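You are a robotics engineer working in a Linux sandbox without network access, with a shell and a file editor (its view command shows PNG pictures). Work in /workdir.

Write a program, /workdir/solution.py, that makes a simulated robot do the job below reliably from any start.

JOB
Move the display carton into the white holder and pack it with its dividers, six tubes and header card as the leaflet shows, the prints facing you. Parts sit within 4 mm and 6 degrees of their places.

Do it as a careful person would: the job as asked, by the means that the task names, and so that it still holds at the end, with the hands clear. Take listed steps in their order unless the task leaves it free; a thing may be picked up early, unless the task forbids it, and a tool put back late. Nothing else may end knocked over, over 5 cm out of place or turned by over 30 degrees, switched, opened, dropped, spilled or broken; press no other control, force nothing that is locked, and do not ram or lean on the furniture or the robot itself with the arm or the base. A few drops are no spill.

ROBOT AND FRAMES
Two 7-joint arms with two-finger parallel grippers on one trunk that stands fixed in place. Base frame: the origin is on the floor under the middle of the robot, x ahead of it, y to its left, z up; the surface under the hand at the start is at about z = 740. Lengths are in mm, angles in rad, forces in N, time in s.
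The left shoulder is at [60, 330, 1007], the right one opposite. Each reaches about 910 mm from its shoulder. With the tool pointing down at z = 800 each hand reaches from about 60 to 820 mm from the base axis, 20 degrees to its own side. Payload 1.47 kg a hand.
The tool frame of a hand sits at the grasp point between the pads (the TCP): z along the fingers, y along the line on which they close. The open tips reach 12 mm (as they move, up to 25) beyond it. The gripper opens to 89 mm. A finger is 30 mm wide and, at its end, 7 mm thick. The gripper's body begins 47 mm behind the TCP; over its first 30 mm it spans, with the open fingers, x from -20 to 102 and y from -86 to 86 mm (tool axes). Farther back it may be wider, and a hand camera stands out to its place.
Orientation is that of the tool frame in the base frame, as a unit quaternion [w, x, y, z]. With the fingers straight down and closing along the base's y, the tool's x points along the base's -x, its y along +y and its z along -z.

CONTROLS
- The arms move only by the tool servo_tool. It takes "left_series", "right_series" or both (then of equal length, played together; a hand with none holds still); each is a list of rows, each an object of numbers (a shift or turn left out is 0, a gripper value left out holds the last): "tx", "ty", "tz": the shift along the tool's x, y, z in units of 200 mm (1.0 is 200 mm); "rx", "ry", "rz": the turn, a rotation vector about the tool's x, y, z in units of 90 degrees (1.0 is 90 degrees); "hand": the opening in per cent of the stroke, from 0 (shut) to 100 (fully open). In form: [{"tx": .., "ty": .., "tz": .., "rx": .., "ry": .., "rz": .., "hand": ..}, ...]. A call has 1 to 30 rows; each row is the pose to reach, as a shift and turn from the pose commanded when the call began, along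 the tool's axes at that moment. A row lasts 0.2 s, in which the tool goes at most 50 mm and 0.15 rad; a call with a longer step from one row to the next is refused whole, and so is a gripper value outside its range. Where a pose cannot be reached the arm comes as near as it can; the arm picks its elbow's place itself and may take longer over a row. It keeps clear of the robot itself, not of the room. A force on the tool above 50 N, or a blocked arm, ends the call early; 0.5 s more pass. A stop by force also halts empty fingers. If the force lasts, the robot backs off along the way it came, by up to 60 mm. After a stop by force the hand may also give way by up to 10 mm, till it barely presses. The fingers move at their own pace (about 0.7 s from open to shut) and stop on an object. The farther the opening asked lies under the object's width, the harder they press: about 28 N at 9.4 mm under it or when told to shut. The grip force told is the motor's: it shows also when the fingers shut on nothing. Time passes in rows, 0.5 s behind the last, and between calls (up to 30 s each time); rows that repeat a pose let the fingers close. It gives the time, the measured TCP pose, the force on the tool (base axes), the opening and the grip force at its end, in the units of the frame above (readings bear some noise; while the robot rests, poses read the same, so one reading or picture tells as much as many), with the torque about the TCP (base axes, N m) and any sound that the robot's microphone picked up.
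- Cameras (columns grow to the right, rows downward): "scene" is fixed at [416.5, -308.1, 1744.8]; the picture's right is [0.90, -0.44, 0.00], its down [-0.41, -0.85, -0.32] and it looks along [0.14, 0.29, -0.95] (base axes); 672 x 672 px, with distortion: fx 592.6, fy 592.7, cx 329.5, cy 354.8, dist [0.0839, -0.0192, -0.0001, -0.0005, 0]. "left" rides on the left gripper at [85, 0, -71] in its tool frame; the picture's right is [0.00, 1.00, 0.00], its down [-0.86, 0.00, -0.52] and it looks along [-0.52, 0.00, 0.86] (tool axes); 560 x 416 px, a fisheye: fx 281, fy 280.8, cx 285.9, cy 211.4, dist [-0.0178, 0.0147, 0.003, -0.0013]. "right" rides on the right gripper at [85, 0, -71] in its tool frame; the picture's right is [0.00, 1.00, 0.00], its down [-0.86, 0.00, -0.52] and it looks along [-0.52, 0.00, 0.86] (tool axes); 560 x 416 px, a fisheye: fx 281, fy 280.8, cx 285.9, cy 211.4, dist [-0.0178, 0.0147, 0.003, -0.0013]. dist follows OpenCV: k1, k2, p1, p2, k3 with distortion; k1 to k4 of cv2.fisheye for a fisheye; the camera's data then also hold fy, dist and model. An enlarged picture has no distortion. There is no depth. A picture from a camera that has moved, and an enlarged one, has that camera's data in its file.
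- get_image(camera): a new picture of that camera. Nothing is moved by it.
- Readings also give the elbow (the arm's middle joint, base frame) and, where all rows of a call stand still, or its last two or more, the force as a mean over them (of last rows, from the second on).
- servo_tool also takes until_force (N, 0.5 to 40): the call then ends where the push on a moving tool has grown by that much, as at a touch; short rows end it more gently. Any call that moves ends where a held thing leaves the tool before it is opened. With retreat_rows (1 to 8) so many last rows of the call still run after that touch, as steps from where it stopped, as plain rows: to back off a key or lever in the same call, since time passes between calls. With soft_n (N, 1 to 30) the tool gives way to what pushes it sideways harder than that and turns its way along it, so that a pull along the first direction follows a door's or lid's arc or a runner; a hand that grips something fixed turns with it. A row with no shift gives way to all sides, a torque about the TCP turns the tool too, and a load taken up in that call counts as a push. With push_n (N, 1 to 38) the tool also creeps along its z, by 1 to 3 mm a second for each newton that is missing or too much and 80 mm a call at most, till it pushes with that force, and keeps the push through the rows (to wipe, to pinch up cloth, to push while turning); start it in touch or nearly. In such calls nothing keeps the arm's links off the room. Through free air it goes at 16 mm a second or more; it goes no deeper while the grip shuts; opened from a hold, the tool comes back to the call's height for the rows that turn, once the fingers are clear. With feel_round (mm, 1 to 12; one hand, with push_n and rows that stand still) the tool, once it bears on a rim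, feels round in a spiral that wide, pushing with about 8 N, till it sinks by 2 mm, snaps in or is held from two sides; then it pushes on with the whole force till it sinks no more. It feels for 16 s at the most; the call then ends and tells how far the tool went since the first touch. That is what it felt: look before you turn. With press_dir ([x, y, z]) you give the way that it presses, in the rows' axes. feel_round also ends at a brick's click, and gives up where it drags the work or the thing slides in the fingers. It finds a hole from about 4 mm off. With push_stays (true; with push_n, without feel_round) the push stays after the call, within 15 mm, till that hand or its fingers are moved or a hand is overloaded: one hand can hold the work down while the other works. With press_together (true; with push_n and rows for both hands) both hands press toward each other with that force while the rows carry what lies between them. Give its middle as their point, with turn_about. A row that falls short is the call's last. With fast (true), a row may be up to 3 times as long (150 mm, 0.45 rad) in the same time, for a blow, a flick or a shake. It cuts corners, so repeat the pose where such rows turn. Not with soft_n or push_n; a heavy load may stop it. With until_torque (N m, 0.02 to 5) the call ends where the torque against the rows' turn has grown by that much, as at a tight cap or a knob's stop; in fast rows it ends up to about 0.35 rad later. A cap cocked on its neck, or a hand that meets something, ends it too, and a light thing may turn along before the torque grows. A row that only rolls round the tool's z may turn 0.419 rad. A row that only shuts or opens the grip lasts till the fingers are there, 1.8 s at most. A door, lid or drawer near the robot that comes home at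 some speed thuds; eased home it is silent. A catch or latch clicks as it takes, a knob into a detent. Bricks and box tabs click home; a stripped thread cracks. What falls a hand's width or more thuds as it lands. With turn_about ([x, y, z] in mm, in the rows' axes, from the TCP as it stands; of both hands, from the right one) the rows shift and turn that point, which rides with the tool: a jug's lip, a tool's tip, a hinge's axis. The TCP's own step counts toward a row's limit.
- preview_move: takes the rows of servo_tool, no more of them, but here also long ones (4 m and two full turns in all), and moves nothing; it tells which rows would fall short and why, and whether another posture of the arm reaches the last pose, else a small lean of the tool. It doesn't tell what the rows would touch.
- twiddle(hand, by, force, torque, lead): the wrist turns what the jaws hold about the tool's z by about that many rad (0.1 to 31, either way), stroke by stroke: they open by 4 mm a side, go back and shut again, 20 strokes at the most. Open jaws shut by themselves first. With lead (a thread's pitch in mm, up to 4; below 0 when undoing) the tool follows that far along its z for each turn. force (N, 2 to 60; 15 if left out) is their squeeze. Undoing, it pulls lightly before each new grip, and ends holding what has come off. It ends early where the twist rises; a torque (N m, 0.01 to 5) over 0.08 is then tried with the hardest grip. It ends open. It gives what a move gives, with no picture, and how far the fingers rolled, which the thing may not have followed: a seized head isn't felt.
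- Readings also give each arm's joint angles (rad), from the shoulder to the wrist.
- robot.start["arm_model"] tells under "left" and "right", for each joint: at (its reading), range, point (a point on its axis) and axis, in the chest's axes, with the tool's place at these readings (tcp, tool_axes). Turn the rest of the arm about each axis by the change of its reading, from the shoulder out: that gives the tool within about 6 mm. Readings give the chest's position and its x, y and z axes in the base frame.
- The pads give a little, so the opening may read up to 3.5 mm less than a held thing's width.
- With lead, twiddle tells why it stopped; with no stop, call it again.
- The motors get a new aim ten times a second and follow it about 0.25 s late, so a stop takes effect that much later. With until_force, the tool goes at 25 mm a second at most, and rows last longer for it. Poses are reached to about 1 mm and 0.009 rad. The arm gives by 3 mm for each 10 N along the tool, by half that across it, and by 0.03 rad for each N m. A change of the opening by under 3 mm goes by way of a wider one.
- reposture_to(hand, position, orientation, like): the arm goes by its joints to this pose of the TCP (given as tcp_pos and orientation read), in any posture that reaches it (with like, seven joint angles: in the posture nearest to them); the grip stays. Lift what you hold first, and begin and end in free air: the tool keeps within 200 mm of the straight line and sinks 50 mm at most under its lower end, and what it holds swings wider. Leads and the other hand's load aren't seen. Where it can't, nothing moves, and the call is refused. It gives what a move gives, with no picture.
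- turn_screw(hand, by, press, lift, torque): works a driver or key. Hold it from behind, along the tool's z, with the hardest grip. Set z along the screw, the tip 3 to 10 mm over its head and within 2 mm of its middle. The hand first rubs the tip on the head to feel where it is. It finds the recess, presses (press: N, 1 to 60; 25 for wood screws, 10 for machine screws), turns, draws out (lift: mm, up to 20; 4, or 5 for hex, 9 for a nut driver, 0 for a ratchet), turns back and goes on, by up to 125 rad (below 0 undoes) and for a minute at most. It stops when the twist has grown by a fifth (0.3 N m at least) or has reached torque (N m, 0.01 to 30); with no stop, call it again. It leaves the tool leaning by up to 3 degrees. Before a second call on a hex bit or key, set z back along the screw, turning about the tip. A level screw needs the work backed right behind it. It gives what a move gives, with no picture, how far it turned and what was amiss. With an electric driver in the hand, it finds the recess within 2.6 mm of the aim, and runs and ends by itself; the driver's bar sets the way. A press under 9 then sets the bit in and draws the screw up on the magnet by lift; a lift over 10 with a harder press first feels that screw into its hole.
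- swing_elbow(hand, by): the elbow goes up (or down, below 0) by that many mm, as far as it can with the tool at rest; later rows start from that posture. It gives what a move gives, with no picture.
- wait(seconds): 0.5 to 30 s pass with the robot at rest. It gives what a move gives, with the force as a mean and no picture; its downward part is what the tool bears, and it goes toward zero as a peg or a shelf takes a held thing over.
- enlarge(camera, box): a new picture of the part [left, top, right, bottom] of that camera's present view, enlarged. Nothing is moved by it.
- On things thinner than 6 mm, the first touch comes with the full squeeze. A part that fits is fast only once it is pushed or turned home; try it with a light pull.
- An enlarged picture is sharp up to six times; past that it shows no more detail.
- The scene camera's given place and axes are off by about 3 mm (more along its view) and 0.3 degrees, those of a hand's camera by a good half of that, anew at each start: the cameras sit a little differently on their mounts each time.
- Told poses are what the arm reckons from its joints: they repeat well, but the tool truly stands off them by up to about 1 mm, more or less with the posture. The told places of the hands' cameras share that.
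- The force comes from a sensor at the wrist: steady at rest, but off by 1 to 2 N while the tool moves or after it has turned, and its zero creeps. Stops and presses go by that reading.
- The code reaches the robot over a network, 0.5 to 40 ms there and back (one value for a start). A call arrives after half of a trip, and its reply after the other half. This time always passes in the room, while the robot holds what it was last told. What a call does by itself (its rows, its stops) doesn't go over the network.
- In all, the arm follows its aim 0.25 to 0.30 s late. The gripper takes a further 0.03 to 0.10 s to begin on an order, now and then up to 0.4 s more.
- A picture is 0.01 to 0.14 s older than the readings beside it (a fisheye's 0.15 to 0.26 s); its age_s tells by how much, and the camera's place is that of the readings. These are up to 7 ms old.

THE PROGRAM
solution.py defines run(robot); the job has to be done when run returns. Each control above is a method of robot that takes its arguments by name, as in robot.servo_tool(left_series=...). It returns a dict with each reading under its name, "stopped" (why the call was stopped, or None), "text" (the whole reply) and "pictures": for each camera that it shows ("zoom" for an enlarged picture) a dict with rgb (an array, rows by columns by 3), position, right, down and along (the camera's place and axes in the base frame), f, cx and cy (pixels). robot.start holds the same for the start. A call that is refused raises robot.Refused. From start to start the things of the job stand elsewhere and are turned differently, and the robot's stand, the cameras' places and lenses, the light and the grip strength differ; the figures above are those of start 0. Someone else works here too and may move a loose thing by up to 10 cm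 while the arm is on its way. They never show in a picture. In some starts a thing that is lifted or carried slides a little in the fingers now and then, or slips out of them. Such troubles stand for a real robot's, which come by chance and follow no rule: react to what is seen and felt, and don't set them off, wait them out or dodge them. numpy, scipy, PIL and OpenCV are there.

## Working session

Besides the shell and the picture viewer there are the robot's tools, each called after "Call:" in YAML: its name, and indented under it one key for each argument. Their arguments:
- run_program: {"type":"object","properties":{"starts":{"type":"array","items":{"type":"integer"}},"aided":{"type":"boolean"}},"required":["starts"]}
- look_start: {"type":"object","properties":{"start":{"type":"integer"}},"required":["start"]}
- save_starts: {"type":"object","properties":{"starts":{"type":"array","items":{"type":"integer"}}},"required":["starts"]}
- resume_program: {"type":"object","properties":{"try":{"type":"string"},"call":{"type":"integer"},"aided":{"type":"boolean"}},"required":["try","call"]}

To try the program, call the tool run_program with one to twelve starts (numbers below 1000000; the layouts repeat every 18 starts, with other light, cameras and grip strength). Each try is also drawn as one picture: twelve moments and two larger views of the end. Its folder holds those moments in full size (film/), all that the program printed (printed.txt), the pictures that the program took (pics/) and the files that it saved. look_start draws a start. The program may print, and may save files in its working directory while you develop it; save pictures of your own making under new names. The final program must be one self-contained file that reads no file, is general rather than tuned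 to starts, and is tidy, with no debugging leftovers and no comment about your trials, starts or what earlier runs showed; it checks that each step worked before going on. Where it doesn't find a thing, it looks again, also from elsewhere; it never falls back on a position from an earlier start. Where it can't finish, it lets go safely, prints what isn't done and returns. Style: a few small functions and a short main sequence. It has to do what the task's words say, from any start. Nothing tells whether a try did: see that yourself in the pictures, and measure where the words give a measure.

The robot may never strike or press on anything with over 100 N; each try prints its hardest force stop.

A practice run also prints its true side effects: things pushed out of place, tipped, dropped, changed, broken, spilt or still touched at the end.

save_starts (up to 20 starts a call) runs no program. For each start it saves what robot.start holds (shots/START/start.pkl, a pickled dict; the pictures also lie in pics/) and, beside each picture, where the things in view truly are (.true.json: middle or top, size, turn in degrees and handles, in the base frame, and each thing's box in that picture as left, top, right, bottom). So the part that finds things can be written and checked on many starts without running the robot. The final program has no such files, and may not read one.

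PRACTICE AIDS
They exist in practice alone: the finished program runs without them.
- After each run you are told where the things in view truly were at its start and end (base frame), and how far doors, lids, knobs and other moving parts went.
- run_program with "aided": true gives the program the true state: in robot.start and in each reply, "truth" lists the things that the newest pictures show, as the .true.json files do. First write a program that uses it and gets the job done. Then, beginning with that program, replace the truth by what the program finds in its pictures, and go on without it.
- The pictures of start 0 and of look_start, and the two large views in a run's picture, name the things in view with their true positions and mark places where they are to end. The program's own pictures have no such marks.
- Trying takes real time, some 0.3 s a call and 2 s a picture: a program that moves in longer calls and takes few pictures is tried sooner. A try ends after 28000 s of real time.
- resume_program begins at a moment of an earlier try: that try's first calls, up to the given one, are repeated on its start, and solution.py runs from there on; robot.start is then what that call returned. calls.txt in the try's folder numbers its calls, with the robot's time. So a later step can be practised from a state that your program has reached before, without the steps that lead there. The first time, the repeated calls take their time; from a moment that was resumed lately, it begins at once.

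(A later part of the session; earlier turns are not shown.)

```bash
cd /workdir; ls; ls src dev runs; cat mk.sh; wc -l src/*; cat src/p1_geom.py
```

```text
dev
mk.sh
old
pics
runs
shots
solution.py
src
start0
dev:
F36.pkl
F37.pkl
F38.pkl
F39.pkl
F40.pkl
F41.pkl
F42.pkl
F43.pkl
F44.pkl
F45.pkl
F46.pkl
F47.pkl
F48.pkl
F49.pkl
F50.pkl
F51.pkl
F52.pkl
F53.pkl
W36.pkl
W37.pkl
W38.pkl
W39.pkl
W40.pkl
W41.pkl
W42.pkl
W43.pkl
W44.pkl
W45.pkl
W46.pkl
W47.pkl
W48.pkl
W49.pkl
W50.pkl
W51.pkl
W52.pkl
W53.pkl
a.txt
b.txt
base0.py
ex1.py
ex2.py
ex3.py
ex4.py
ex5.py
fit0.py
g1.py
g2.py
g3.py
g4.py
g5.py
hook.py
kin0.py
lib.py
lst.py
o0.txt
o1.txt
ov.py
qh.pkl
sheet.py
t1.py
t10.py
t11.py
t12.py
t13.py
t14.py
t15.py
t16.py
t17.py
t18.py
t19.py
t2.py
t20.py
t21.py
t22.py
t23.py
t24.py
t25.py
t3.py
t4.py
t5.py
t6.py
t7.py
t8.py
t9.py
tools.py

runs:
002_start6
003_start9
004_start9
006_start9
007_start9
008_start36
008_start37
008_start38
008_start39
008_start40
008_start41
008_start42
008_start43
008_start44
008_start45
008_start46
008_start47
009_start48
009_start49
009_start50
009_start51
009_start52
009_start53
010_start57

src:
p1_geom.py
p2_vision.py
p3_arm.py
p4_plan.py
p5_job.py
#!/bin/bash
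cd /workdir; if [ "$1" = final ]; then cat src/p*.py > solution.py; else cat src/p*.py dev/hook.py > solution.py; fi; python -c "import ast;ast.parse(open('/workdir/solution.py').read())" && wc -l solution.py
  278 src/p1_geom.py
  236 src/p2_vision.py
  205 src/p3_arm.py
   81 src/p4_plan.py
  395 src/p5_job.py
 1195 total
"""Packs the counter display: carton into the holder, then dividers, tubes and header card.

Every thing is a union of coloured convex solids. The two hand cameras find the things by
colour and measure them by their edges; the same solids serve to plan clear grips and ways.
Lengths are in mm, angles in degrees, joint angles in rad.
"""
from collections import namedtuple
from contextlib import suppress
from functools import cached_property, lru_cache
from itertools import accumulate, product

import cv2
import numpy as np
from numpy.linalg import inv, norm
from scipy.spatial import ConvexHull
from scipy.spatial.transform import Rotation

BENCH_TOP = 740.0
LENS = np.array([85.0, 0, -71])
ANY, GREY, WHITE, BLACK, BROWN, CREAM, PINK, RED, MINT, GREEN, PAPER = range(11)
RANDOM = np.random.default_rng(0)


# ---------------------------------------------------------------- geometry

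def pose(shift=(0, 0, 0), rx=0, ry=0, rz=0):
    matrix = np.eye(4)
    matrix[:3, :3] = Rotation.from_euler("xyz", [rx, ry, rz], degrees=True).as_matrix()
    matrix[:3, 3] = shift
    return matrix


def frame(position, axes):
    matrix = pose(position)
    matrix[:3, :3] = np.transpose(axes)
    return matrix


def lifted(place, height):
    result = place.copy()
    result[2, 3] += height
    return result


def nudged(poses, steps, pivot):
    """The poses shifted and turned about their own point `pivot` by steps of six numbers."""
    turns = Rotation.from_rotvec(np.radians(steps[..., 3:])).as_matrix() @ poses[..., :3, :3]
    result = np.array(np.broadcast_to(poses, turns.shape[:-2] + (4, 4)))
    result[..., :3, 3] += steps[..., :3] + (poses[..., :3, :3] - turns) @ pivot
    result[..., :3, :3] = turns
    return result


def carried(poses, points):
    return points @ np.swapaxes(poses[..., :3, :3], -1, -2) + poses[..., None, :3, 3]


def turn_between(start, end):
    """The rotation vector (rad, base axes) that turns one pose into another."""
    return cv2.Rodrigues(end[:3, :3] @ start[:3, :3].T)[0].ravel()


def distance(a, b, pivot=(0, 0, 0)):
    """How far (mm) and by how much of a turn two poses differ."""
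    return norm((a - b)[:3] @ np.r_[pivot, 1]), np.degrees(norm(turn_between(a, b)))


def unit(vectors):
    return vectors / (norm(vectors, axis=-1, keepdims=True) + 1e-12)


def prism(outline, axis, low, high):
    return np.vstack([np.insert(np.array(outline, float), axis, end, 1) for end in (low, high)])


def circle(radius, corners=24):
    angles = np.arange(corners) * 2 * np.pi / corners
    return radius * np.c_[np.cos(angles), np.sin(angles)]


def box(xs, ys, zs):
    return np.array(list(product(xs, ys, zs)), float)


def both(points, axis=1):
    return [points, points * np.where(np.arange(3) == axis, -1, 1)]


class Shape:
    """Convex solids, given in groups of (colour, [corner points, ...])."""

    def __init__(self, *groups):
        self.colours = [colour for colour, solids in groups for _ in solids]
        self.hulls = [ConvexHull(points) for _, solids in groups for points in solids]
        self.corners = [hull.points[hull.vertices] for hull in self.hulls]
        self.planes = [np.unique(hull.equations.round(6), axis=0) for hull in self.hulls]
        points = np.vstack(self.corners)
        self.middle = (points.min(0) + points.max(0)) / 2
        self.radius = norm(points - self.middle, axis=1).max()

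    @cached_property
    def surface(self):
        """Evenly strewn points of the open surface, with their normals and colours."""
        triangles = np.vstack([hull.points[hull.simplices] for hull in self.hulls])
        normals = np.vstack([hull.equations[:, :3] for hull in self.hulls])
        colours = np.repeat(self.colours, [len(hull.simplices) for hull in self.hulls])
        areas = norm(np.cross(*np.diff(triangles, axis=1).swapaxes(0, 1)), axis=1)
        share, u, v = np.outer(1.220744085 ** -np.arange(1, 4), np.arange(8000) + 0.5) % 1
        pick = np.searchsorted(np.cumsum(areas), share * areas.sum())
        weights = np.c_[1 - np.sqrt(u), np.sqrt(u) * (1 - v), np.sqrt(u) * v]
        points = np.einsum("nk,nkc->nc", weights, triangles[pick])
        outside = np.c_[points + 0.05 * normals[pick], np.ones(len(pick))]
        free = np.all([(outside @ planes.T).max(1) > 0 for planes in self.planes], 0)
        return points[free], normals[pick[free]], colours[pick[free]]

    @cached_property
    def edges(self):
        """Points along all edges, with the edges' directions."""
        points, directions = [], []
        for hull in (h for h, colour in zip(self.hulls, self.colours) if colour != ANY):
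            for face, k in np.ndindex(hull.neighbors.shape):
                other = hull.neighbors[face, k]
                if other > face and not np.allclose(*hull.equations[[face, other]], atol=1e-4):
                    a, b = hull.points[np.delete(hull.simplices[face], k)]
                    count = int(norm(b - a) / min(2.5, self.radius / 40)) + 1
                    points.append(a + np.outer((np.arange(count) + 0.5) / count, b - a))
                    directions.append(np.tile(unit(b - a), (count, 1)))
        return np.vstack(points), np.vstack(directions)


class Body:
    def __init__(self, shape, place, name="robot"):
        self.shape, self.pose, self.name = shape, place, name
        self.pivot = shape.middle if shape else np.zeros(3)

    @property
    def middle(self):
        return carried(self.pose, self.pivot)[0]


class Solids:
    """The convex solids of some bodies, in the base frame."""

    def __init__(self, bodies):
        self.bodies = bodies
        self.firsts = np.cumsum([0] + [len(body.shape.colours) for body in bodies[:-1]])
        self.colours = np.array([c for body in bodies for c in body.shape.colours] + [GREY])
        self.corners = [carried(b.pose, points) for b in bodies for points in b.shape.corners]
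        self.planes = [planes @ back for b in bodies for back in [inv(b.pose)]
                       for planes in b.shape.planes]

    def cast(self, origin, rays):
        """Range, normal and number of the solid that each ray meets first (-1: none)."""
        depth, normal = np.full(len(rays), 1e5), np.zeros((len(rays), 3))
        solid = np.full(len(rays), -1)
        for number, (corners, planes) in enumerate(zip(self.corners, self.planes)):
            sight = unit(corners - origin)
            axis = unit(sight.mean(0))
            cone = (sight @ axis).min()
            near = np.nonzero(rays @ axis >= (cone if cone > 0 else -1))[0]
            slope = rays[near] @ planes[:, :3].T + 1e-12
            ranges = -(planes[:, :3] @ origin + planes[:, 3]) / slope
            entries = np.where(slope < 0, ranges, -np.inf)
            entry, leave = entries.max(1), np.where(slope > 0, ranges, np.inf).min(1)
            hit = (entry > 0) & (entry < np.minimum(leave, depth[near]))
            depth[near[hit]], solid[near[hit]] = entry[hit], number
            normal[near[hit]] = planes[entries[hit].argmax(1), :3]
        return depth, normal, solid

    @cached_property
    def packed(self):
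        starts = [np.cumsum([0] + [len(a) for a in arrays[:-1]])
                  for arrays in (self.corners, self.planes)]
        return np.vstack(self.corners), np.vstack(self.planes), *starts

    def gaps(self, other):
        """A lower bound of the distance from each of these bodies to the other's."""
        def beyond(a, b):
            heights = a.packed[0] @ b.packed[1][:, :3].T
            lowest = np.minimum.reduceat(heights, a.packed[2], 0) + b.packed[1][:, 3]
            return np.maximum.reduceat(lowest, b.packed[3], 1)
        gaps = np.maximum(beyond(self, other), beyond(other, self).T)
        return np.minimum.reduceat(gaps.min(1), self.firsts)


# ---------------------------------------------------------------- the things
# Own frames: origin at the middle of the underside, x through the printed face, y along it.

def tube_shape(body, label, cap):
    def ring(z, thick, wide, pointed, angles, coat=0.0):
        return [(xs * (thick * np.cos(a) ** pointed + coat), ys * wide * np.sin(a), z)
                for a, xs, ys in product(angles, (1, -1), (1, -1))]
    profile = [(16.6, 15.3, 15.2, 1), (39.2, 12, 18.2, 1.33), (72, 7.1, 21.9, 1.5),
               (101.6, 2.7, 22.1, 1.5), (118, 1.2, 22.9, 1.5)]
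    skin = [ring(*level, np.radians([0, 14, 28, 42, 55, 72, 89])) for level in profile]
    prints = [ring(*level, np.linspace(0, angle, 5), 0.3)
              for level, angle in zip(profile[1:], (0.855, 0.79, 0.88))]
    return Shape((cap, [prism(circle(15), 2, 0, 16.6)]),
                 *[(colour, [np.array(low + high) for low, high in zip(rings, rings[1:])])
                   for colour, rings in ((body, skin), (label, prints))])


def card(outline):
    return prism(outline, 0, -1.5, 1.5)


def holder_shape():
    def block(face):
        return [(face, 6), (face + 10, 6), (face + 10, 22.4), (face + 5, 22.4), (face, 14.9)]
    blocks = [b for half in both(prism(block(48.7), 1, 45, 71)) for b in both(half, 0)]
    return Shape((WHITE, [box((-80, 76), (-112, 112), (5.9, 6))]),
                 (BLACK, blocks + both(prism(block(82.3), 0, -28, 28))))


def rack_shape():
    bars = [box((x + 1.8 * side, x + 6.7 * side), (-79.6, 79.6), (6, top))
            for x, top in ((-52, 19.2), (0, 19.2), (52, 31.4)) for side in (1, -1)]
    return Shape((GREY, [box((-77.5, 77.5), (-99.6, 99.6), (5.9, 6))]), (BLACK, bars))


def carton_shape():
    ends = [prism([(x, 0), (x, 56), (-2 + 6 * side, 56), (-2 + 2 * side, 49), (-2 + 2 * side, 0)],
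                  1, 72, 78) for x, side in ((-47.3, -1), (47.3, 1))]
    ends.append(box((-47.3, 47.3), (78, 81), (0, 56)))
    walls = [box((-47.3, 47.3), (-81, 81), (0, 3)), box((-47.3, -41.5), (-72, 72), (0, 40)),
             box((44.3, 47.3), (-72, 72), (0, 66)),
             prism([(37.5, 0), (37.5, 56), (38.5, 56), (41.4, 51), (41.4, 0)], 1, -72, 72)]
    return Shape((BROWN, walls + [half for end in ends for half in both(end)]))


def header_shape():
    dots = [(colour, [prism(circle(14.1) + (y, 91.5), 0, -1.2, -1)])
            for colour, y in ((BROWN, 42.1), (GREEN, 0), (RED, -42.1))]
    return Shape((BROWN, [box((-0.8, 1), (-70, 70), (0, 170))]),
                 (CREAM, [box((-1, -0.8), (-70, 70), (0, 119))]), *dots)


SHAPES = {
    "leaflet": Shape((PAPER, [prism([(-97, 0), (-94, 0), (72, 265), (69, 265)], 1, -210, 210)])),
    "parcel": Shape((BROWN, [box((-85, 85), (-160, 160), (0, 70))])),
    "holder": holder_shape(),
    "tray": Shape((BLACK, [box((-79, 79), (-114, 114), (0, 6)),
                           box((-65.5, 65.5), (-98, 98), (6, 20))])),
    "rack": rack_shape(),
    "carton": carton_shape(),
    "long divider": Shape((BROWN, [
        card([(-75, 0), (75, 0), (77, 4), (77, 23.5), (-77, 23.5), (-77, 4)]),
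        card([(-22.5, 23.5), (22.5, 23.5), (22.5, 42), (19.5, 48), (-19.5, 48), (-22.5, 42)]),
        *both(card([(26.5, 23.5), (77, 23.5), (77, 48), (29.5, 48), (26.5, 42)]))])),
    "short divider": Shape((BROWN, [
        card([(-38.5, 24.5), (38.5, 24.5), (38.5, 48), (-38.5, 48)]),
        *both(card([(1.9, 0), (36.5, 0), (38.5, 4), (38.5, 24.5), (1.9, 24.5)]))])),
    "header card": header_shape(),
    "cream tube": tube_shape(CREAM, BROWN, BROWN),
    "green tube": tube_shape(MINT, GREEN, GREY),
    "pink tube": tube_shape(PINK, RED, WHITE),
}
BENCH = Body(Shape((GREY, [box((200, 1200), (-900, 900), (-30, 0))])),
             pose((0, 0, BENCH_TOP)), "bench")


def fingertip(gap):
    """How far the fingertips reach beyond the TCP."""
    return np.sqrt(55 ** 2 - (gap / 2 - 10) ** 2) - 31.5


@lru_cache(None)
def gripper_shape(gap):
    y, z = gap / 2, fingertip(gap)
    finger = [box((-14, 14), (y, y + 2), (z - 36.5, z - 0.5)),
              box((-15, 15), (y + 2, y + 7.6), (z - 38, z)),
              box((-12, 12), (y + 6, y + 11.9), (z - 44, z - 14.7))]
    links = prism([(y + 3, z - 44), (y + 14, z - 36), (y + 24, z - 42), (52 + 0.45 * gap, z - 66),
                   (52 + 0.4 * gap, z - 84), (15, -50)], 0, -12, 12)
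    palm = np.vstack([box((-26, 26), (-53, 53), [-47]), box((-39, 39), (-53, 53), [-190])])
    return Shape((BLACK, [half for part in finger for half in both(part)]),
                 (ANY, [*both(links), palm, box((-58, -26), (-18, 18), (-122, -85)),
                        box((26, 110), (-14, 14), (-112, -75))]))
```

```bash
cd /workdir; cat src/p2_vision.py
```

```text
# ---------------------------------------------------------------- seeing

# Mean and spread of log brightness, log red/green and log blue/green, against the bench's.
TONES = {
    GREY: ((-0.07, 0, 0), (0.14, 0.018, 0.02)),
    WHITE: ((0.35, 0.015, -0.025), (0.1, 0.02, 0.025)),
    BLACK: ((-1.6, 0.01, 0), (0.4, 0.05, 0.05)),
    BROWN: ((-0.55, 0.31, -0.44), (0.4, 0.09, 0.12)),
    CREAM: ((0.15, 0.07, -0.16), (0.2, 0.035, 0.045)),
    PINK: ((0.03, 0.26, -0.02), (0.22, 0.08, 0.035)),
    RED: ((-0.65, 0.7, 0.01), (0.3, 0.2, 0.07)),
    MINT: ((0.02, -0.13, -0.17), (0.22, 0.045, 0.045)),
    GREEN: ((-0.78, -0.4, -0.27), (0.3, 0.17, 0.08)),
}


def tones(rgb):
    red, green, blue = cv2.split(np.log(cv2.GaussianBlur(rgb.astype(np.float32), (0, 0), 0.7) + 12))
    return np.dstack([(red + green + blue) / 3, red - green, blue - green])


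def bench_tone(rgb):
    """The commonest grey of a wide picture."""
    pixels = tones(rgb)[::4, ::4].reshape(-1, 3)
    pixels = pixels[(pixels[:, 0] > 4.2) & (norm(pixels[:, 1:], axis=1) < 0.2)]
    tone = np.median(pixels, 0)
    for _ in range(5):
        tone = pixels[norm((pixels - tone) / (0.25, 0.06, 0.06), axis=1) < 1].mean(0)
    return tone


class View(Body):
    """A hand camera's picture. Its pose is the tool's; `mount` is the camera's error on the hand."""

    def __init__(self, picture, tool, mount, grey, robot_bodies):
        super().__init__(None, tool, "view")
        axes = [picture[axis] for axis in ("right", "down", "along")]
        self.on_tool = frame(LENS, axes @ tool[:3, :3])
        self.mount, self.grey, self.robot_bodies = mount, grey, robot_bodies
        self.rgb = picture["rgb"]
        self.last = np.array(self.rgb.shape[1::-1]) - 1
        self.focal = np.array([picture["f"], picture.get("fy", picture["f"])])
        self.centre = np.array([picture["cx"], picture["cy"]])
        self.bend = picture["dist"] if picture.get("model") == "fisheye" else None

    @property
    def camera(self):
        return self.pose @ self.mount.pose @ self.on_tool

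    @property
    def eye(self):
        return self.camera[:3, 3]

    def radius_at(self, angle):
        if self.bend is None:
            return np.tan(np.minimum(angle, 1.5))
        return angle * np.polyval([*self.bend[::-1], 1], angle * angle)

    def project(self, points):
        seen = carried(inv(self.camera), points)
        off = np.hypot(seen[..., :1], seen[..., 1:2]) + 1e-9
        radius = self.radius_at(np.arctan2(off, seen[..., 2:]))
        return self.centre + self.focal * seen[..., :2] * (radius / off)

    def inside(self, pixels):
        ok = ((pixels > 2) & (pixels < self.last - 2)).all(-1)
        return ok if self.bend is None else ok & (norm(pixels - self.centre, axis=-1) < 285)

    def nearest(self, pixels):
        return np.moveaxis(np.clip(pixels + 0.5, 0, self.last).astype(int), -1, 0)

    @cached_property
    def membership(self):
        """For each colour, how likely each pixel is to show it."""
        tone = (tones(self.rgb) - self.grey).astype(np.float32)
        odds = np.zeros((PAPER + 1, *tone.shape[:2]), np.float32)
        for colour, (mean, spread) in TONES.items():
            distance = (((tone - np.float32(mean)) / np.float32(spread)) ** 2).sum(2)
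            odds[colour] = (1 + distance / 8) ** -5.5 / np.prod(spread)
        shares = odds / (odds.sum(0) + 0.5)
        shares[PAPER] = shares[[WHITE, CREAM, BROWN]].sum(0)
        return shares

    def render(self, solids):
        """For each pixel: range and number of the solid that it should show, and how well it does."""
        height, width = self.rgb.shape[:2]
        grid = np.dstack(np.meshgrid(np.arange(width), np.arange(height)))
        flat = (grid[::2, ::2].reshape(-1, 2) + 0.5 - self.centre) / self.focal
        angles = np.linspace(0, 1.45, 400)
        angle = np.interp(norm(flat, axis=1), self.radius_at(angles), angles)
        rays = np.c_[unit(flat) * np.sin(angle)[:, None], np.cos(angle)] @ self.camera[:3, :3].T
        depth, _, solid = solids.cast(self.eye, rays)
        index = (grid[..., 1] // 2) * ((width + 1) // 2) + grid[..., 0] // 2
        expected = np.take_along_axis(self.membership, solids.colours[solid][index][None], 0)[0]
        return depth[index] * self.inside(grid), solid[index], expected

    def evidence(self, others):
        """How much better each colour explains each pixel than the others do, and their range."""
        depth, _, expected = self.render(Solids(others + self.robot_bodies))
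        gain = self.membership - expected
        gain[ANY] = 0
        return gain, depth

    def match_edges(self, body, others, reach):
        """The body's visible edge points, and where the picture has an edge within reach of each."""
        points, directions = body.shape.edges
        placed, directions = carried(body.pose, points), directions @ body.pose[:3, :3].T
        sight = placed - self.eye
        distance, aside = norm(sight, axis=1), 0.03 * unit(np.cross(sight, directions))
        solids = Solids([body] + others + [b for b in self.robot_bodies if b is not body])
        depth, normal, solid = zip(*[solids.cast(self.eye, unit(sight + s * aside))
                                     for s in (1, -1)])
        colour = solids.colours[np.array(solid)]
        distinct = ((abs(depth[0] - depth[1]) > 3) | (colour[0] != colour[1])
                    | ((normal[0] * normal[1]).sum(1) < 0.6))
        distinct &= (colour[0] != BLACK) | (colour[1] != BLACK)
        distinct &= (colour[0] != ANY) & (colour[1] != ANY)
        pixels = self.project(placed)
        along = unit(self.project(placed + directions) - pixels)
        keep = (distinct & (np.maximum(*depth) > distance - 0.5) & self.inside(pixels)
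                & (np.minimum(*depth) > distance - 8))
        points, pixels, along = points[keep], pixels[keep], along[keep]
        across, scale = along[:, ::-1] * (-1, 1), self.focal[0] / np.median(distance)
        shift, strength = self.steepest(pixels, along, across, colour[:, keep], max(2, reach * scale))
        return Match(self, body, points, pixels + shift[:, None] * across, across, strength, scale)

    def colour_change(self, lines, colours):
        """How well each place on the lines shows the change from the second colour to the first."""
        column, row = self.nearest(lines)
        lead = (self.membership[colours[0][:, None], row, column]
                - self.membership[colours[1][:, None], row, column])
        change = np.clip(0.15 + lead[:, 8:] - lead[:, :-8], 0.03, 1)
        return np.where((colours[0] == colours[1])[:, None], 1, change)

    def steepest(self, pixels, along, across, colours, reach):
        if not len(pixels):
            return np.zeros(0), np.zeros(0)
        smooth = cv2.GaussianBlur(self.rgb.astype(np.float32), (0, 0), 0.8)
        offsets = np.arange(-np.ceil(reach) - 2, np.ceil(reach) + 2.1, 0.5)
        lines = pixels[:, None] + offsets[:, None] * across[:, None]
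        profile = sum(cv2.remap(smooth, np.float32(lines + k * along[:, None]), None,
                                cv2.INTER_LINEAR, borderMode=cv2.BORDER_REPLICATE)
                      for k in (-1.5, 0, 1.5)) / 3
        slope = norm(profile[:, 4:-2] - profile[:, 2:-4], axis=2)
        before, here, after, offsets = slope[:, :-2], slope[:, 1:-1], slope[:, 2:], offsets[4:-4]
        change = self.colour_change(lines, colours)
        merit = ((here >= before) & (here > after)) * np.sqrt(here) * change
        merit *= np.exp(-(offsets / reach) ** 2)
        best = np.arange(len(pixels)), merit.argmax(1)
        shift = 0.25 * (before - after)[best] / np.minimum((before - 2 * here + after)[best], -1e-6)
        strength = np.clip((here[best] - 3) / 10, 0, 1) * (merit[best] > 0) * np.sqrt(change[best])
        return offsets[best[1]] + np.clip(shift, -0.5, 0.5), strength


class Match(namedtuple("Match", "view body points targets across strength scale")):
    def misses(self):
        """How far (px) the body's edge points lie from the edges that were found for them."""
        pixels = self.view.project(carried(self.body.pose, self.points))
        return ((pixels - self.targets) * self.across).sum(1)


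def fit_edges(bodies, views, others, free, reach=2.5):
    """Shifts and turns all in `free` ({body: spread in its own axes}) till the bodies' edges
    meet those in the views. Returns the share of the first body's edge points that then do."""
    starts, steps = [item.pose for item in free], np.zeros(6 * len(free))

    def misses(steps):
        for (item, spread), start, step in zip(free.items(), starts, steps.reshape(-1, 6)):
            item.pose = start @ nudged(np.eye(4), step * spread, item.pivot)
        return np.hstack([match.misses() for match in matches])

    for window in np.geomspace(reach, 0.8, 4):
        matches = [view.match_edges(body, [b for b in others + bodies if b is not body], window)
                   for view in views for body in bodies]
        strength = np.hstack([match.strength for match in matches])
        tolerance = np.hstack([np.full(len(m.points), max(0.4, window * m.scale / 4))
                               for m in matches])
        miss, change = misses(steps), np.zeros(len(steps))
        slopes = np.transpose([(misses(steps + 0.01 * e) - miss) / 0.01 for e in np.eye(len(steps))])
        for _ in range(8):
            weight = 0.3 * strength / (1 + ((miss + slopes @ change) / tolerance) ** 2)
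            weighted = slopes.T * weight
            change = -np.linalg.solve(weighted @ slopes + np.eye(len(steps)), weighted @ miss + steps)
        steps = steps + change
        miss = misses(steps)
    first = np.hstack([np.full(len(m.points), m.body is bodies[0]) for m in matches])
    return np.sum((abs(miss) < 2 * tolerance) & (strength > 0) & first) / (first.sum() + 10)


def agreement(bodies, views):
    """For each body: how well its pixels show its colours (0 to 1), and how much of it is seen."""
    total = np.zeros((2, len(bodies)))
    for view in views:
        solids = Solids(bodies + view.robot_bodies)
        depth, solid, expected = view.render(solids)
        seen = (depth > 0) & (solid >= 0)
        owner = np.searchsorted(solids.firsts, solid[seen], "right") - 1
        area = (depth[seen] / view.focal[0]) ** 2
        total += [np.bincount(owner, w, len(solids.bodies))[:len(bodies)]
                  for w in (area * expected[seen], area)]
    return {body: (good / (area + 20), area) for body, good, area in zip(bodies, *total)}


def colour_scores(shape, poses, views, evidence, count):
    """For each pose: the colour evidence summed over the shape's image."""
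    points, normals, colours = (array[:count] for array in shape.surface)
    placed, score = carried(poses, points), 0
    facing = normals @ np.swapaxes(poses[:, :3, :3], 1, 2)
    for view, (gain, depth) in zip(views, evidence):
        sight = view.eye - placed
        distance = np.sqrt(np.einsum("nmc,nmc->nm", sight, sight))
        column, row = view.nearest(view.project(placed))
        weight = np.einsum("nmc,nmc->nm", sight, facing).clip(0) / distance ** 3
        weight *= distance.mean() ** 2 / count * (distance < depth[row, column] + 4)
        score = score + (weight * gain[colours, row, column]).sum(1)
    return score


def search(body, starts, spread, views, others):
    """Moves the body to the pose, bred from `starts`, that suits the views' colours best."""
    evidence = [view.evidence(others) for view in views]
    poses = np.array(starts)
    rounds = [(60, 200, 1), (100, 80, 0.7), (200, 40, 0.5), (300, 16, 0.3), (600, 8, 0.18),
              (1200, 4, 0.1), (1600, 2, 0.06)]
    for count, keep, share in rounds:
        score = colour_scores(body.shape, poses, views, evidence, count)
        best = poses[np.argsort(-score)]
        cells = np.round(carried(best, body.pivot[None])[:, 0] / (spread[0] * share))
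        best = best[np.sort(np.unique(cells, axis=0, return_index=True)[1])[:keep]]
        parents = best[np.arange(150000 // count) % len(best)]
        steps = RANDOM.normal(size=(len(parents), 6)) * spread * share
        poses = np.vstack([best, nudged(parents, steps * (RANDOM.random(steps.shape) < 0.7),
                                        body.pivot)])
    body.pose = poses[colour_scores(body.shape, poses, views, evidence, 2500).argmax()]
```

```bash
cd /workdir; cat src/p3_arm.py src/p4_plan.py
```

```text
# ---------------------------------------------------------------- the arms

class Mishap(Exception):
    """A step did not go as planned."""


def limb(*joints):
    """A solid round some (point, radius) pairs."""
    ball = unit(np.vstack([box(*[(-1, 1)] * 3), np.eye(3), -np.eye(3)]))
    return Shape((ANY, [np.vstack([point + radius * ball for point, radius in joints])]))


class Arm:
    """One arm with its gripper and camera."""

    def __init__(self, robot, side, readings):
        self.robot, self.side, self.readings = robot, side, readings
        self.sign = 1 if side == "left" else -1
        model = robot.start["arm_model"][side]
        chest = frame(robot.start["chest position"], robot.start["chest axes"])
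        self.rest, self.limits = np.array(model["at"]), np.transpose(model["range"])
        self.points = carried(chest, np.array(model["point"]))
        self.axes = unit(model["axis"] @ chest[:3, :3].T)
        self.tool_at_rest = chest @ frame(model["tcp"], model["tool_axes"])
        low, high = carried(self.tool_at_rest, np.array([(0, 0, -205), (0, 0, -265)]))
        self.forearm = limb((self.points[3], 68), (self.points[5], 58))
        self.wrist = limb((self.points[5], 58), (low, 52), (high, 52))
        self.mount, self.grey, self.commanded = Body(None, np.eye(4)), None, self.tool
        self.lens = View(robot.start["pictures"][side], self.tool, self.mount, None, [])

    @property
    def tool(self):
        w, x, y, z = self.readings[f"{self.side}_orientation"]
        return frame(self.readings[f"{self.side}_tcp_pos"],
                     Rotation.from_quat([x, y, z, w]).as_matrix().T)

    @property
    def joints(self):
        return np.array(self.readings[f"{self.side}_joint angles"])

    @property
    def gap(self):
        return max(0, self.readings[f"{self.side}_finger_gap"])

    @property
    def holds(self):
        return self.gap > 0.8 and self.readings[f"{self.side}_grip_force"] > 8

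    def links(self, joints):
        """How far each link stands from its place in the arm's model."""
        steps = np.tile(np.eye(4), (7, 1, 1))
        steps[:, :3, :3] = Rotation.from_rotvec(self.axes * (joints - self.rest)[:, None]).as_matrix()
        steps[:, :3, 3] = self.points - np.einsum("kij,kj->ki", steps[:, :3, :3], self.points)
        return np.array(list(accumulate(steps, np.matmul)))

    def tool_at(self, joints):
        return self.links(joints)[-1] @ self.tool_at_rest

    def solve(self, target, guess=None):
        """Joints that put the tool there, elbow up and with room to spare; None where there are none."""
        wrist = target[:3, 3] - 247 * target[:3, 2] - self.points[0]
        if norm(wrist) > 725:
            return None
        if guess is None:
            guess = np.array([-self.sign * np.arctan2(wrist[1], wrist[0]), 0.2, 0, 1.4, 0, 1.2, 0])
            x, y, _ = target[:3, 0] @ self.tool_at(guess)[:3, :3]
            guess[6] = -self.sign * np.arctan2(y, x)
            joints = self.converge(target, guess)
            joints[6] = (joints[6] + np.pi) % (2 * np.pi) - np.pi
        else:
            joints = self.converge(target, guess.copy())
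        within = (joints > self.limits[0] + 0.12) & (joints < self.limits[1] - 0.12)
        return joints if within.all() and joints[3] > 0.58 and joints[5] > 0.2 else None

    def converge(self, target, joints):
        free = [0, 1, 3, 4, 5, 6]
        for _ in range(30):
            links = self.links(joints)
            tool = links[-1] @ self.tool_at_rest
            error = np.r_[target[:3, 3] - tool[:3, 3], 300 * turn_between(tool, target)]
            if abs(error).max() < 0.3:
                return joints
            axes = np.einsum("kij,kj->ki", links[:, :3, :3], self.axes)
            levers = tool[:3, 3] - carried(links, self.points[:, None])[:, 0]
            slopes = np.hstack([np.cross(axes, levers), 300 * axes])[free]
            step = np.linalg.solve(slopes @ slopes.T + 100 * np.eye(6), slopes @ error)
            joints[free] += step * min(1, 0.4 / abs(step).max())
        return joints * np.nan

    def bodies(self, joints=None, gap=None, tool=None):
        """Gripper, forearm and wrist: as they stand, or as they would at these joints."""
        if joints is None:
            joints, gap, tool = self.joints, self.gap, self.tool
        links = self.links(joints)
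        tool = links[-1] @ self.tool_at_rest if tool is None else tool
        return [Body(gripper_shape(round(gap)), tool), Body(self.forearm, links[3]),
                Body(self.wrist, links[5])]

    def climb(self, joints, height):
        """Waypoints up to that height: straight up as far as the arm reaches, then by the shoulder."""
        rungs = [joints]
        for _ in range(8):
            tool = self.tool_at(rungs[-1])
            step = min(55, height - tool[2, 3])
            if step > 10:
                straight = self.solve(lifted(tool, step), rungs[-1])
                rungs.append(rungs[-1] - np.eye(7)[1] * step / 600 if straight is None else straight)
        return rungs[:2] + rungs[2:][-1:]

    def route(self, end, obstacles, load):
        """The lowest way to these joints that keeps the arm and its load well off the obstacles."""
        solids, in_hand = Solids(obstacles), load and inv(self.tool) @ load.pose
        lowest = min(solid[:, 2].min() for solid in Solids([load or self.bodies()[0]]).corners)
        routes, over_tubes = [], BENCH_TOP + 140 + self.tool[2, 3] - lowest
        near = distance(self.tool, self.tool_at(end))[0] < 60
        for height in [0] * int(near) + list(np.arange(over_tubes, 1200, 50)):
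            corners = self.climb(self.joints, height) + self.climb(end, height)[::-1]
            gaps = []
            for a, b in zip(corners, corners[1:]):
                count = int(norm((b - a) * (700, 700, 500, 500, 300, 300, 130)) / 18) + 1
                for joints in np.linspace(a, b, count + 1)[1:]:
                    moving = self.bodies(joints, self.gap)
                    moving += [Body(load.shape, moving[0].pose @ in_hand)] if load else []
                    gaps.append(solids.gaps(Solids(moving)).min())
            crowding = np.sum(np.maximum(0, 30 - np.array(gaps)) ** 2) + 1e5 * (min(gaps) < 2)
            routes.append((crowding + 30 * len(routes), corners))
            if min(cost for cost, _ in routes) < 30 * len(routes):
                break
        cost, corners = min(routes, key=lambda route: route[0])
        if cost > 1e5:
            raise Mishap("no clear way")
        return corners

    def call(self, control, **arguments):
        try:
            reply = getattr(self.robot, control)(**arguments)
        except self.robot.Refused as refusal:
            raise Mishap(str(refusal)) from refusal
        self.readings.update(reply)
        return reply

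    def drive(self, target, control, **arguments):
        """A call that moves the tool. Only a touch that was asked for may stop it."""
        stopped = self.call(control, **arguments)["stopped"]
        self.commanded = self.tool if stopped or distance(self.tool, target)[0] > 8 else target
        if stopped and "until_force" not in arguments:
            raise Mishap(stopped)

    def travel(self, target, obstacles, load=None):
        """Goes through free air to a tool pose."""
        end = self.solve(target)
        if end is None:
            raise Mishap("out of reach")
        if abs(end - self.joints).max() < 0.06 and norm((target - self.tool)[:3, 3]) < 3:
            return
        corners = self.route(end, obstacles, load)
        stops = [joints for a, b in zip(corners, corners[1:])
                 for joints in np.linspace(a, b, int(abs(b - a)[:6].max() / 0.9) + 2)[1:]]
        for joints in stops:
            tool = target if joints is stops[-1] else self.tool_at(joints)
            x, y, z, w = Rotation.from_matrix(tool[:3, :3]).as_quat().tolist()
            self.drive(tool, "reposture_to", hand=self.side, position=tool[:3, 3].tolist(),
                       orientation=[w, x, y, z], like=joints.tolist())

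    def slide(self, target, step=20, touch=None):
        """Goes straight to a tool pose, by `step` mm a row; with `touch` (N), till it meets something."""
        change = inv(self.commanded) @ target
        shift, turn = change[:3, 3], turn_between(np.eye(4), change)
        count = min(30, int(max(norm(shift) / step, norm(turn) / 0.06)) + 1)
        rows = np.outer(np.arange(1, count + 1) / count, np.r_[shift / 200, turn * 2 / np.pi])
        rows = [dict(zip(("tx", "ty", "tz", "rx", "ry", "rz"), row)) for row in rows.tolist()]
        self.drive(target, "servo_tool", **{f"{self.side}_series": rows},
                   **({"until_force": touch} if touch else {}))

    def open_to(self, gap):
        if abs(gap - self.gap) > 3 or gap == 0:
            rows = [{"hand": min(100, gap / 0.888)}] * 2
            self.drive(self.commanded, "servo_tool", **{f"{self.side}_series": rows})

    def look(self, robot_bodies, focus=None, radius=0):
        """A wide view, or an enlarged one round a point; None if the camera does not face it."""
        if focus is None:
            picture = self.call("get_image", camera=self.side)["pictures"][self.side]
            self.grey = bench_tone(picture["rgb"]) if self.grey is None else self.grey
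        else:
            self.lens.pose = self.tool
            middle = self.lens.project(focus)[0]
            if not self.lens.inside(middle):
                return None
            half = np.clip(self.lens.focal[0] * radius / norm(focus - self.lens.eye), 40, 170)
            middle = np.clip(middle, half, self.lens.last - half)
            corners = np.r_[middle - half, middle + half].astype(int).tolist()
            picture = self.call("enlarge", camera=self.side, box=corners)["pictures"]["zoom"]
        return View(picture, self.tool, self.mount, self.grey, robot_bodies)

    def station(self, eye, focus, upside_down):
        """The tool pose that puts the camera at `eye`, looking at `focus` (y counts to its own side)."""
        eye, focus = (np.array([x, self.sign * y - 50, z]) for x, y, z in (eye, focus))
        sight = unit(focus - eye)
        bearing, slant = np.degrees([np.arctan2(sight[1], sight[0]), np.arccos(-sight[2])])
        turn = (pose(rx=180, rz=bearing + 180) @ pose(ry=31.2 - slant) if upside_down
                else pose(rx=180, rz=bearing) @ pose(ry=31.2 + slant))
        return pose(eye) @ turn @ pose(-LENS)


# ---------------------------------------------------------------- grips and plans

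Grip = namedtuple("Grip", "cost taken held width opening rise")
Plan = namedtuple("Plan", "cost arm part grip target blockers")
HOVER = 76


def signed(*values):
    return sorted({sign * value for value in values for sign in (1, -1)})


def grips(points, width, depths, openings, leans, rolls=(0,), heading=90, rise=HOVER, cost=0):
    """Tool poses in a part's frame, with the fingertips `depth` beyond one of the points.
    A roll only serves the taking: once it is free, the part settles flat between the pads."""
    result = []
    for point, depth, opening, lean, roll, flip in product(points, depths, openings, leans, rolls,
                                                           (0, 180)):
        above = pose(point, rx=180, rz=heading + flip)
        back = pose(ry=lean) @ pose((0, 0, depth - fingertip(width)))
        awkward = (cost + (0.02 * lean ** 2 if heading else 0) + 0.3 * roll ** 2
                   + 0.2 * abs(point[1] - points[0][1]) * (points[0][1] == 0) - 3 * depth)
        result.append(Grip(awkward, above @ pose(rx=roll) @ back, above @ back, width, opening, rise))
    return result


GRIPS = {
    "carton": grips([(42.4, y, 46) for y in (0, 30, -30)], 10, [8], [36], signed(0, 12, 24, 36)),
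    "divider": grips([(0, 0, 41)], 3, [7], [11], signed(0, 10, 20, 30), signed(0, 3, 6, 9)),
    "short": grips([(0, y, 42.5) for y in (21, -21)], 3, [5.5], [14], signed(0, 8, 16, 24)),
    "card": grips([(0, y, 161) for y in (0, 40, -40)], 2, [8], [20], signed(0, 15, 30, 45),
                  signed(0, 4, 8, 12, 16), rise=36),
    "tube": grips([(0, 0, 104)], 10, [14], [36, 28], signed(0, 10, 20, 30, 40))
    + grips([(0, 0, 38), (0, 0, 50)], 33, [1, 7], [58], [55, 62, 70, 76], heading=0,
            rise=105, cost=20)
    + grips([(0, 0, 42)], 33, [1, 6], [58], signed(97, 112, 127), heading=0, cost=30),
}


def grips_for(name):
    return GRIPS["short" if name == "short divider" else name.split()[-1]]


def rate(arm, tool, rise, grip, part, solids, movable):
    """What it costs to take or leave a part with the tool there, and the tubes in the way of it."""
    joints = arm.solve(tool) if tool[2, 2] < -0.2 else None
    above = None if joints is None else arm.solve(lifted(tool, rise), joints)
    if above is None:
        return np.inf, []
    sweep = [Body(body.shape, lifted(body.pose, height))
             for body in arm.bodies(joints, grip.opening, tool) for height in np.linspace(0, rise, 3)]
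    gaps = solids.gaps(Solids(sweep + [Body(gripper_shape(grip.width), tool)]))
    own = Solids([part]).gaps(Solids(sweep))[0]
    loose = np.array([body in movable for body in solids.bodies])
    if min(own, gaps[~loose].min()) < 1.2:
        return np.inf, []
    blockers = [body for body, gap in zip(solids.bodies, gaps) if gap < 5 and body in movable]
    crowding = np.sum(np.maximum(0, 14 - np.maximum(0, np.r_[gaps, own])) ** 2)
    stretch = max(0, 1.1 - above[3]) ** 2
    return 0.3 * crowding + 120 * stretch + 2 * abs(joints[6]) + 200 * len(blockers), blockers


def best_plan(arm, part, targets, obstacles, movable, bound=np.inf):
    """The cheapest way, if under the bound, for one arm to bring a part to one of (cost, pose)."""
    solids, best = Solids(obstacles), None
    takes = []
    for grip in grips_for(part.name):
        cost, blockers = rate(arm, part.pose @ grip.taken, grip.rise, grip, part, solids, movable)
        takes.append((cost + grip.cost, grip, blockers))
    for cost, grip, blockers in sorted(takes, key=lambda take: take[0]):
        for extra, target in targets:
            if cost + extra >= bound:
                break
            placed = Body(part.shape, target)
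            more, others = rate(arm, target @ grip.held, max(HOVER, grip.rise), grip, placed, solids,
                                movable)
            if cost + extra + more < bound:
                bound = cost + extra + more
                best = Plan(bound, arm, part, grip, target, blockers + others)
    return best
```

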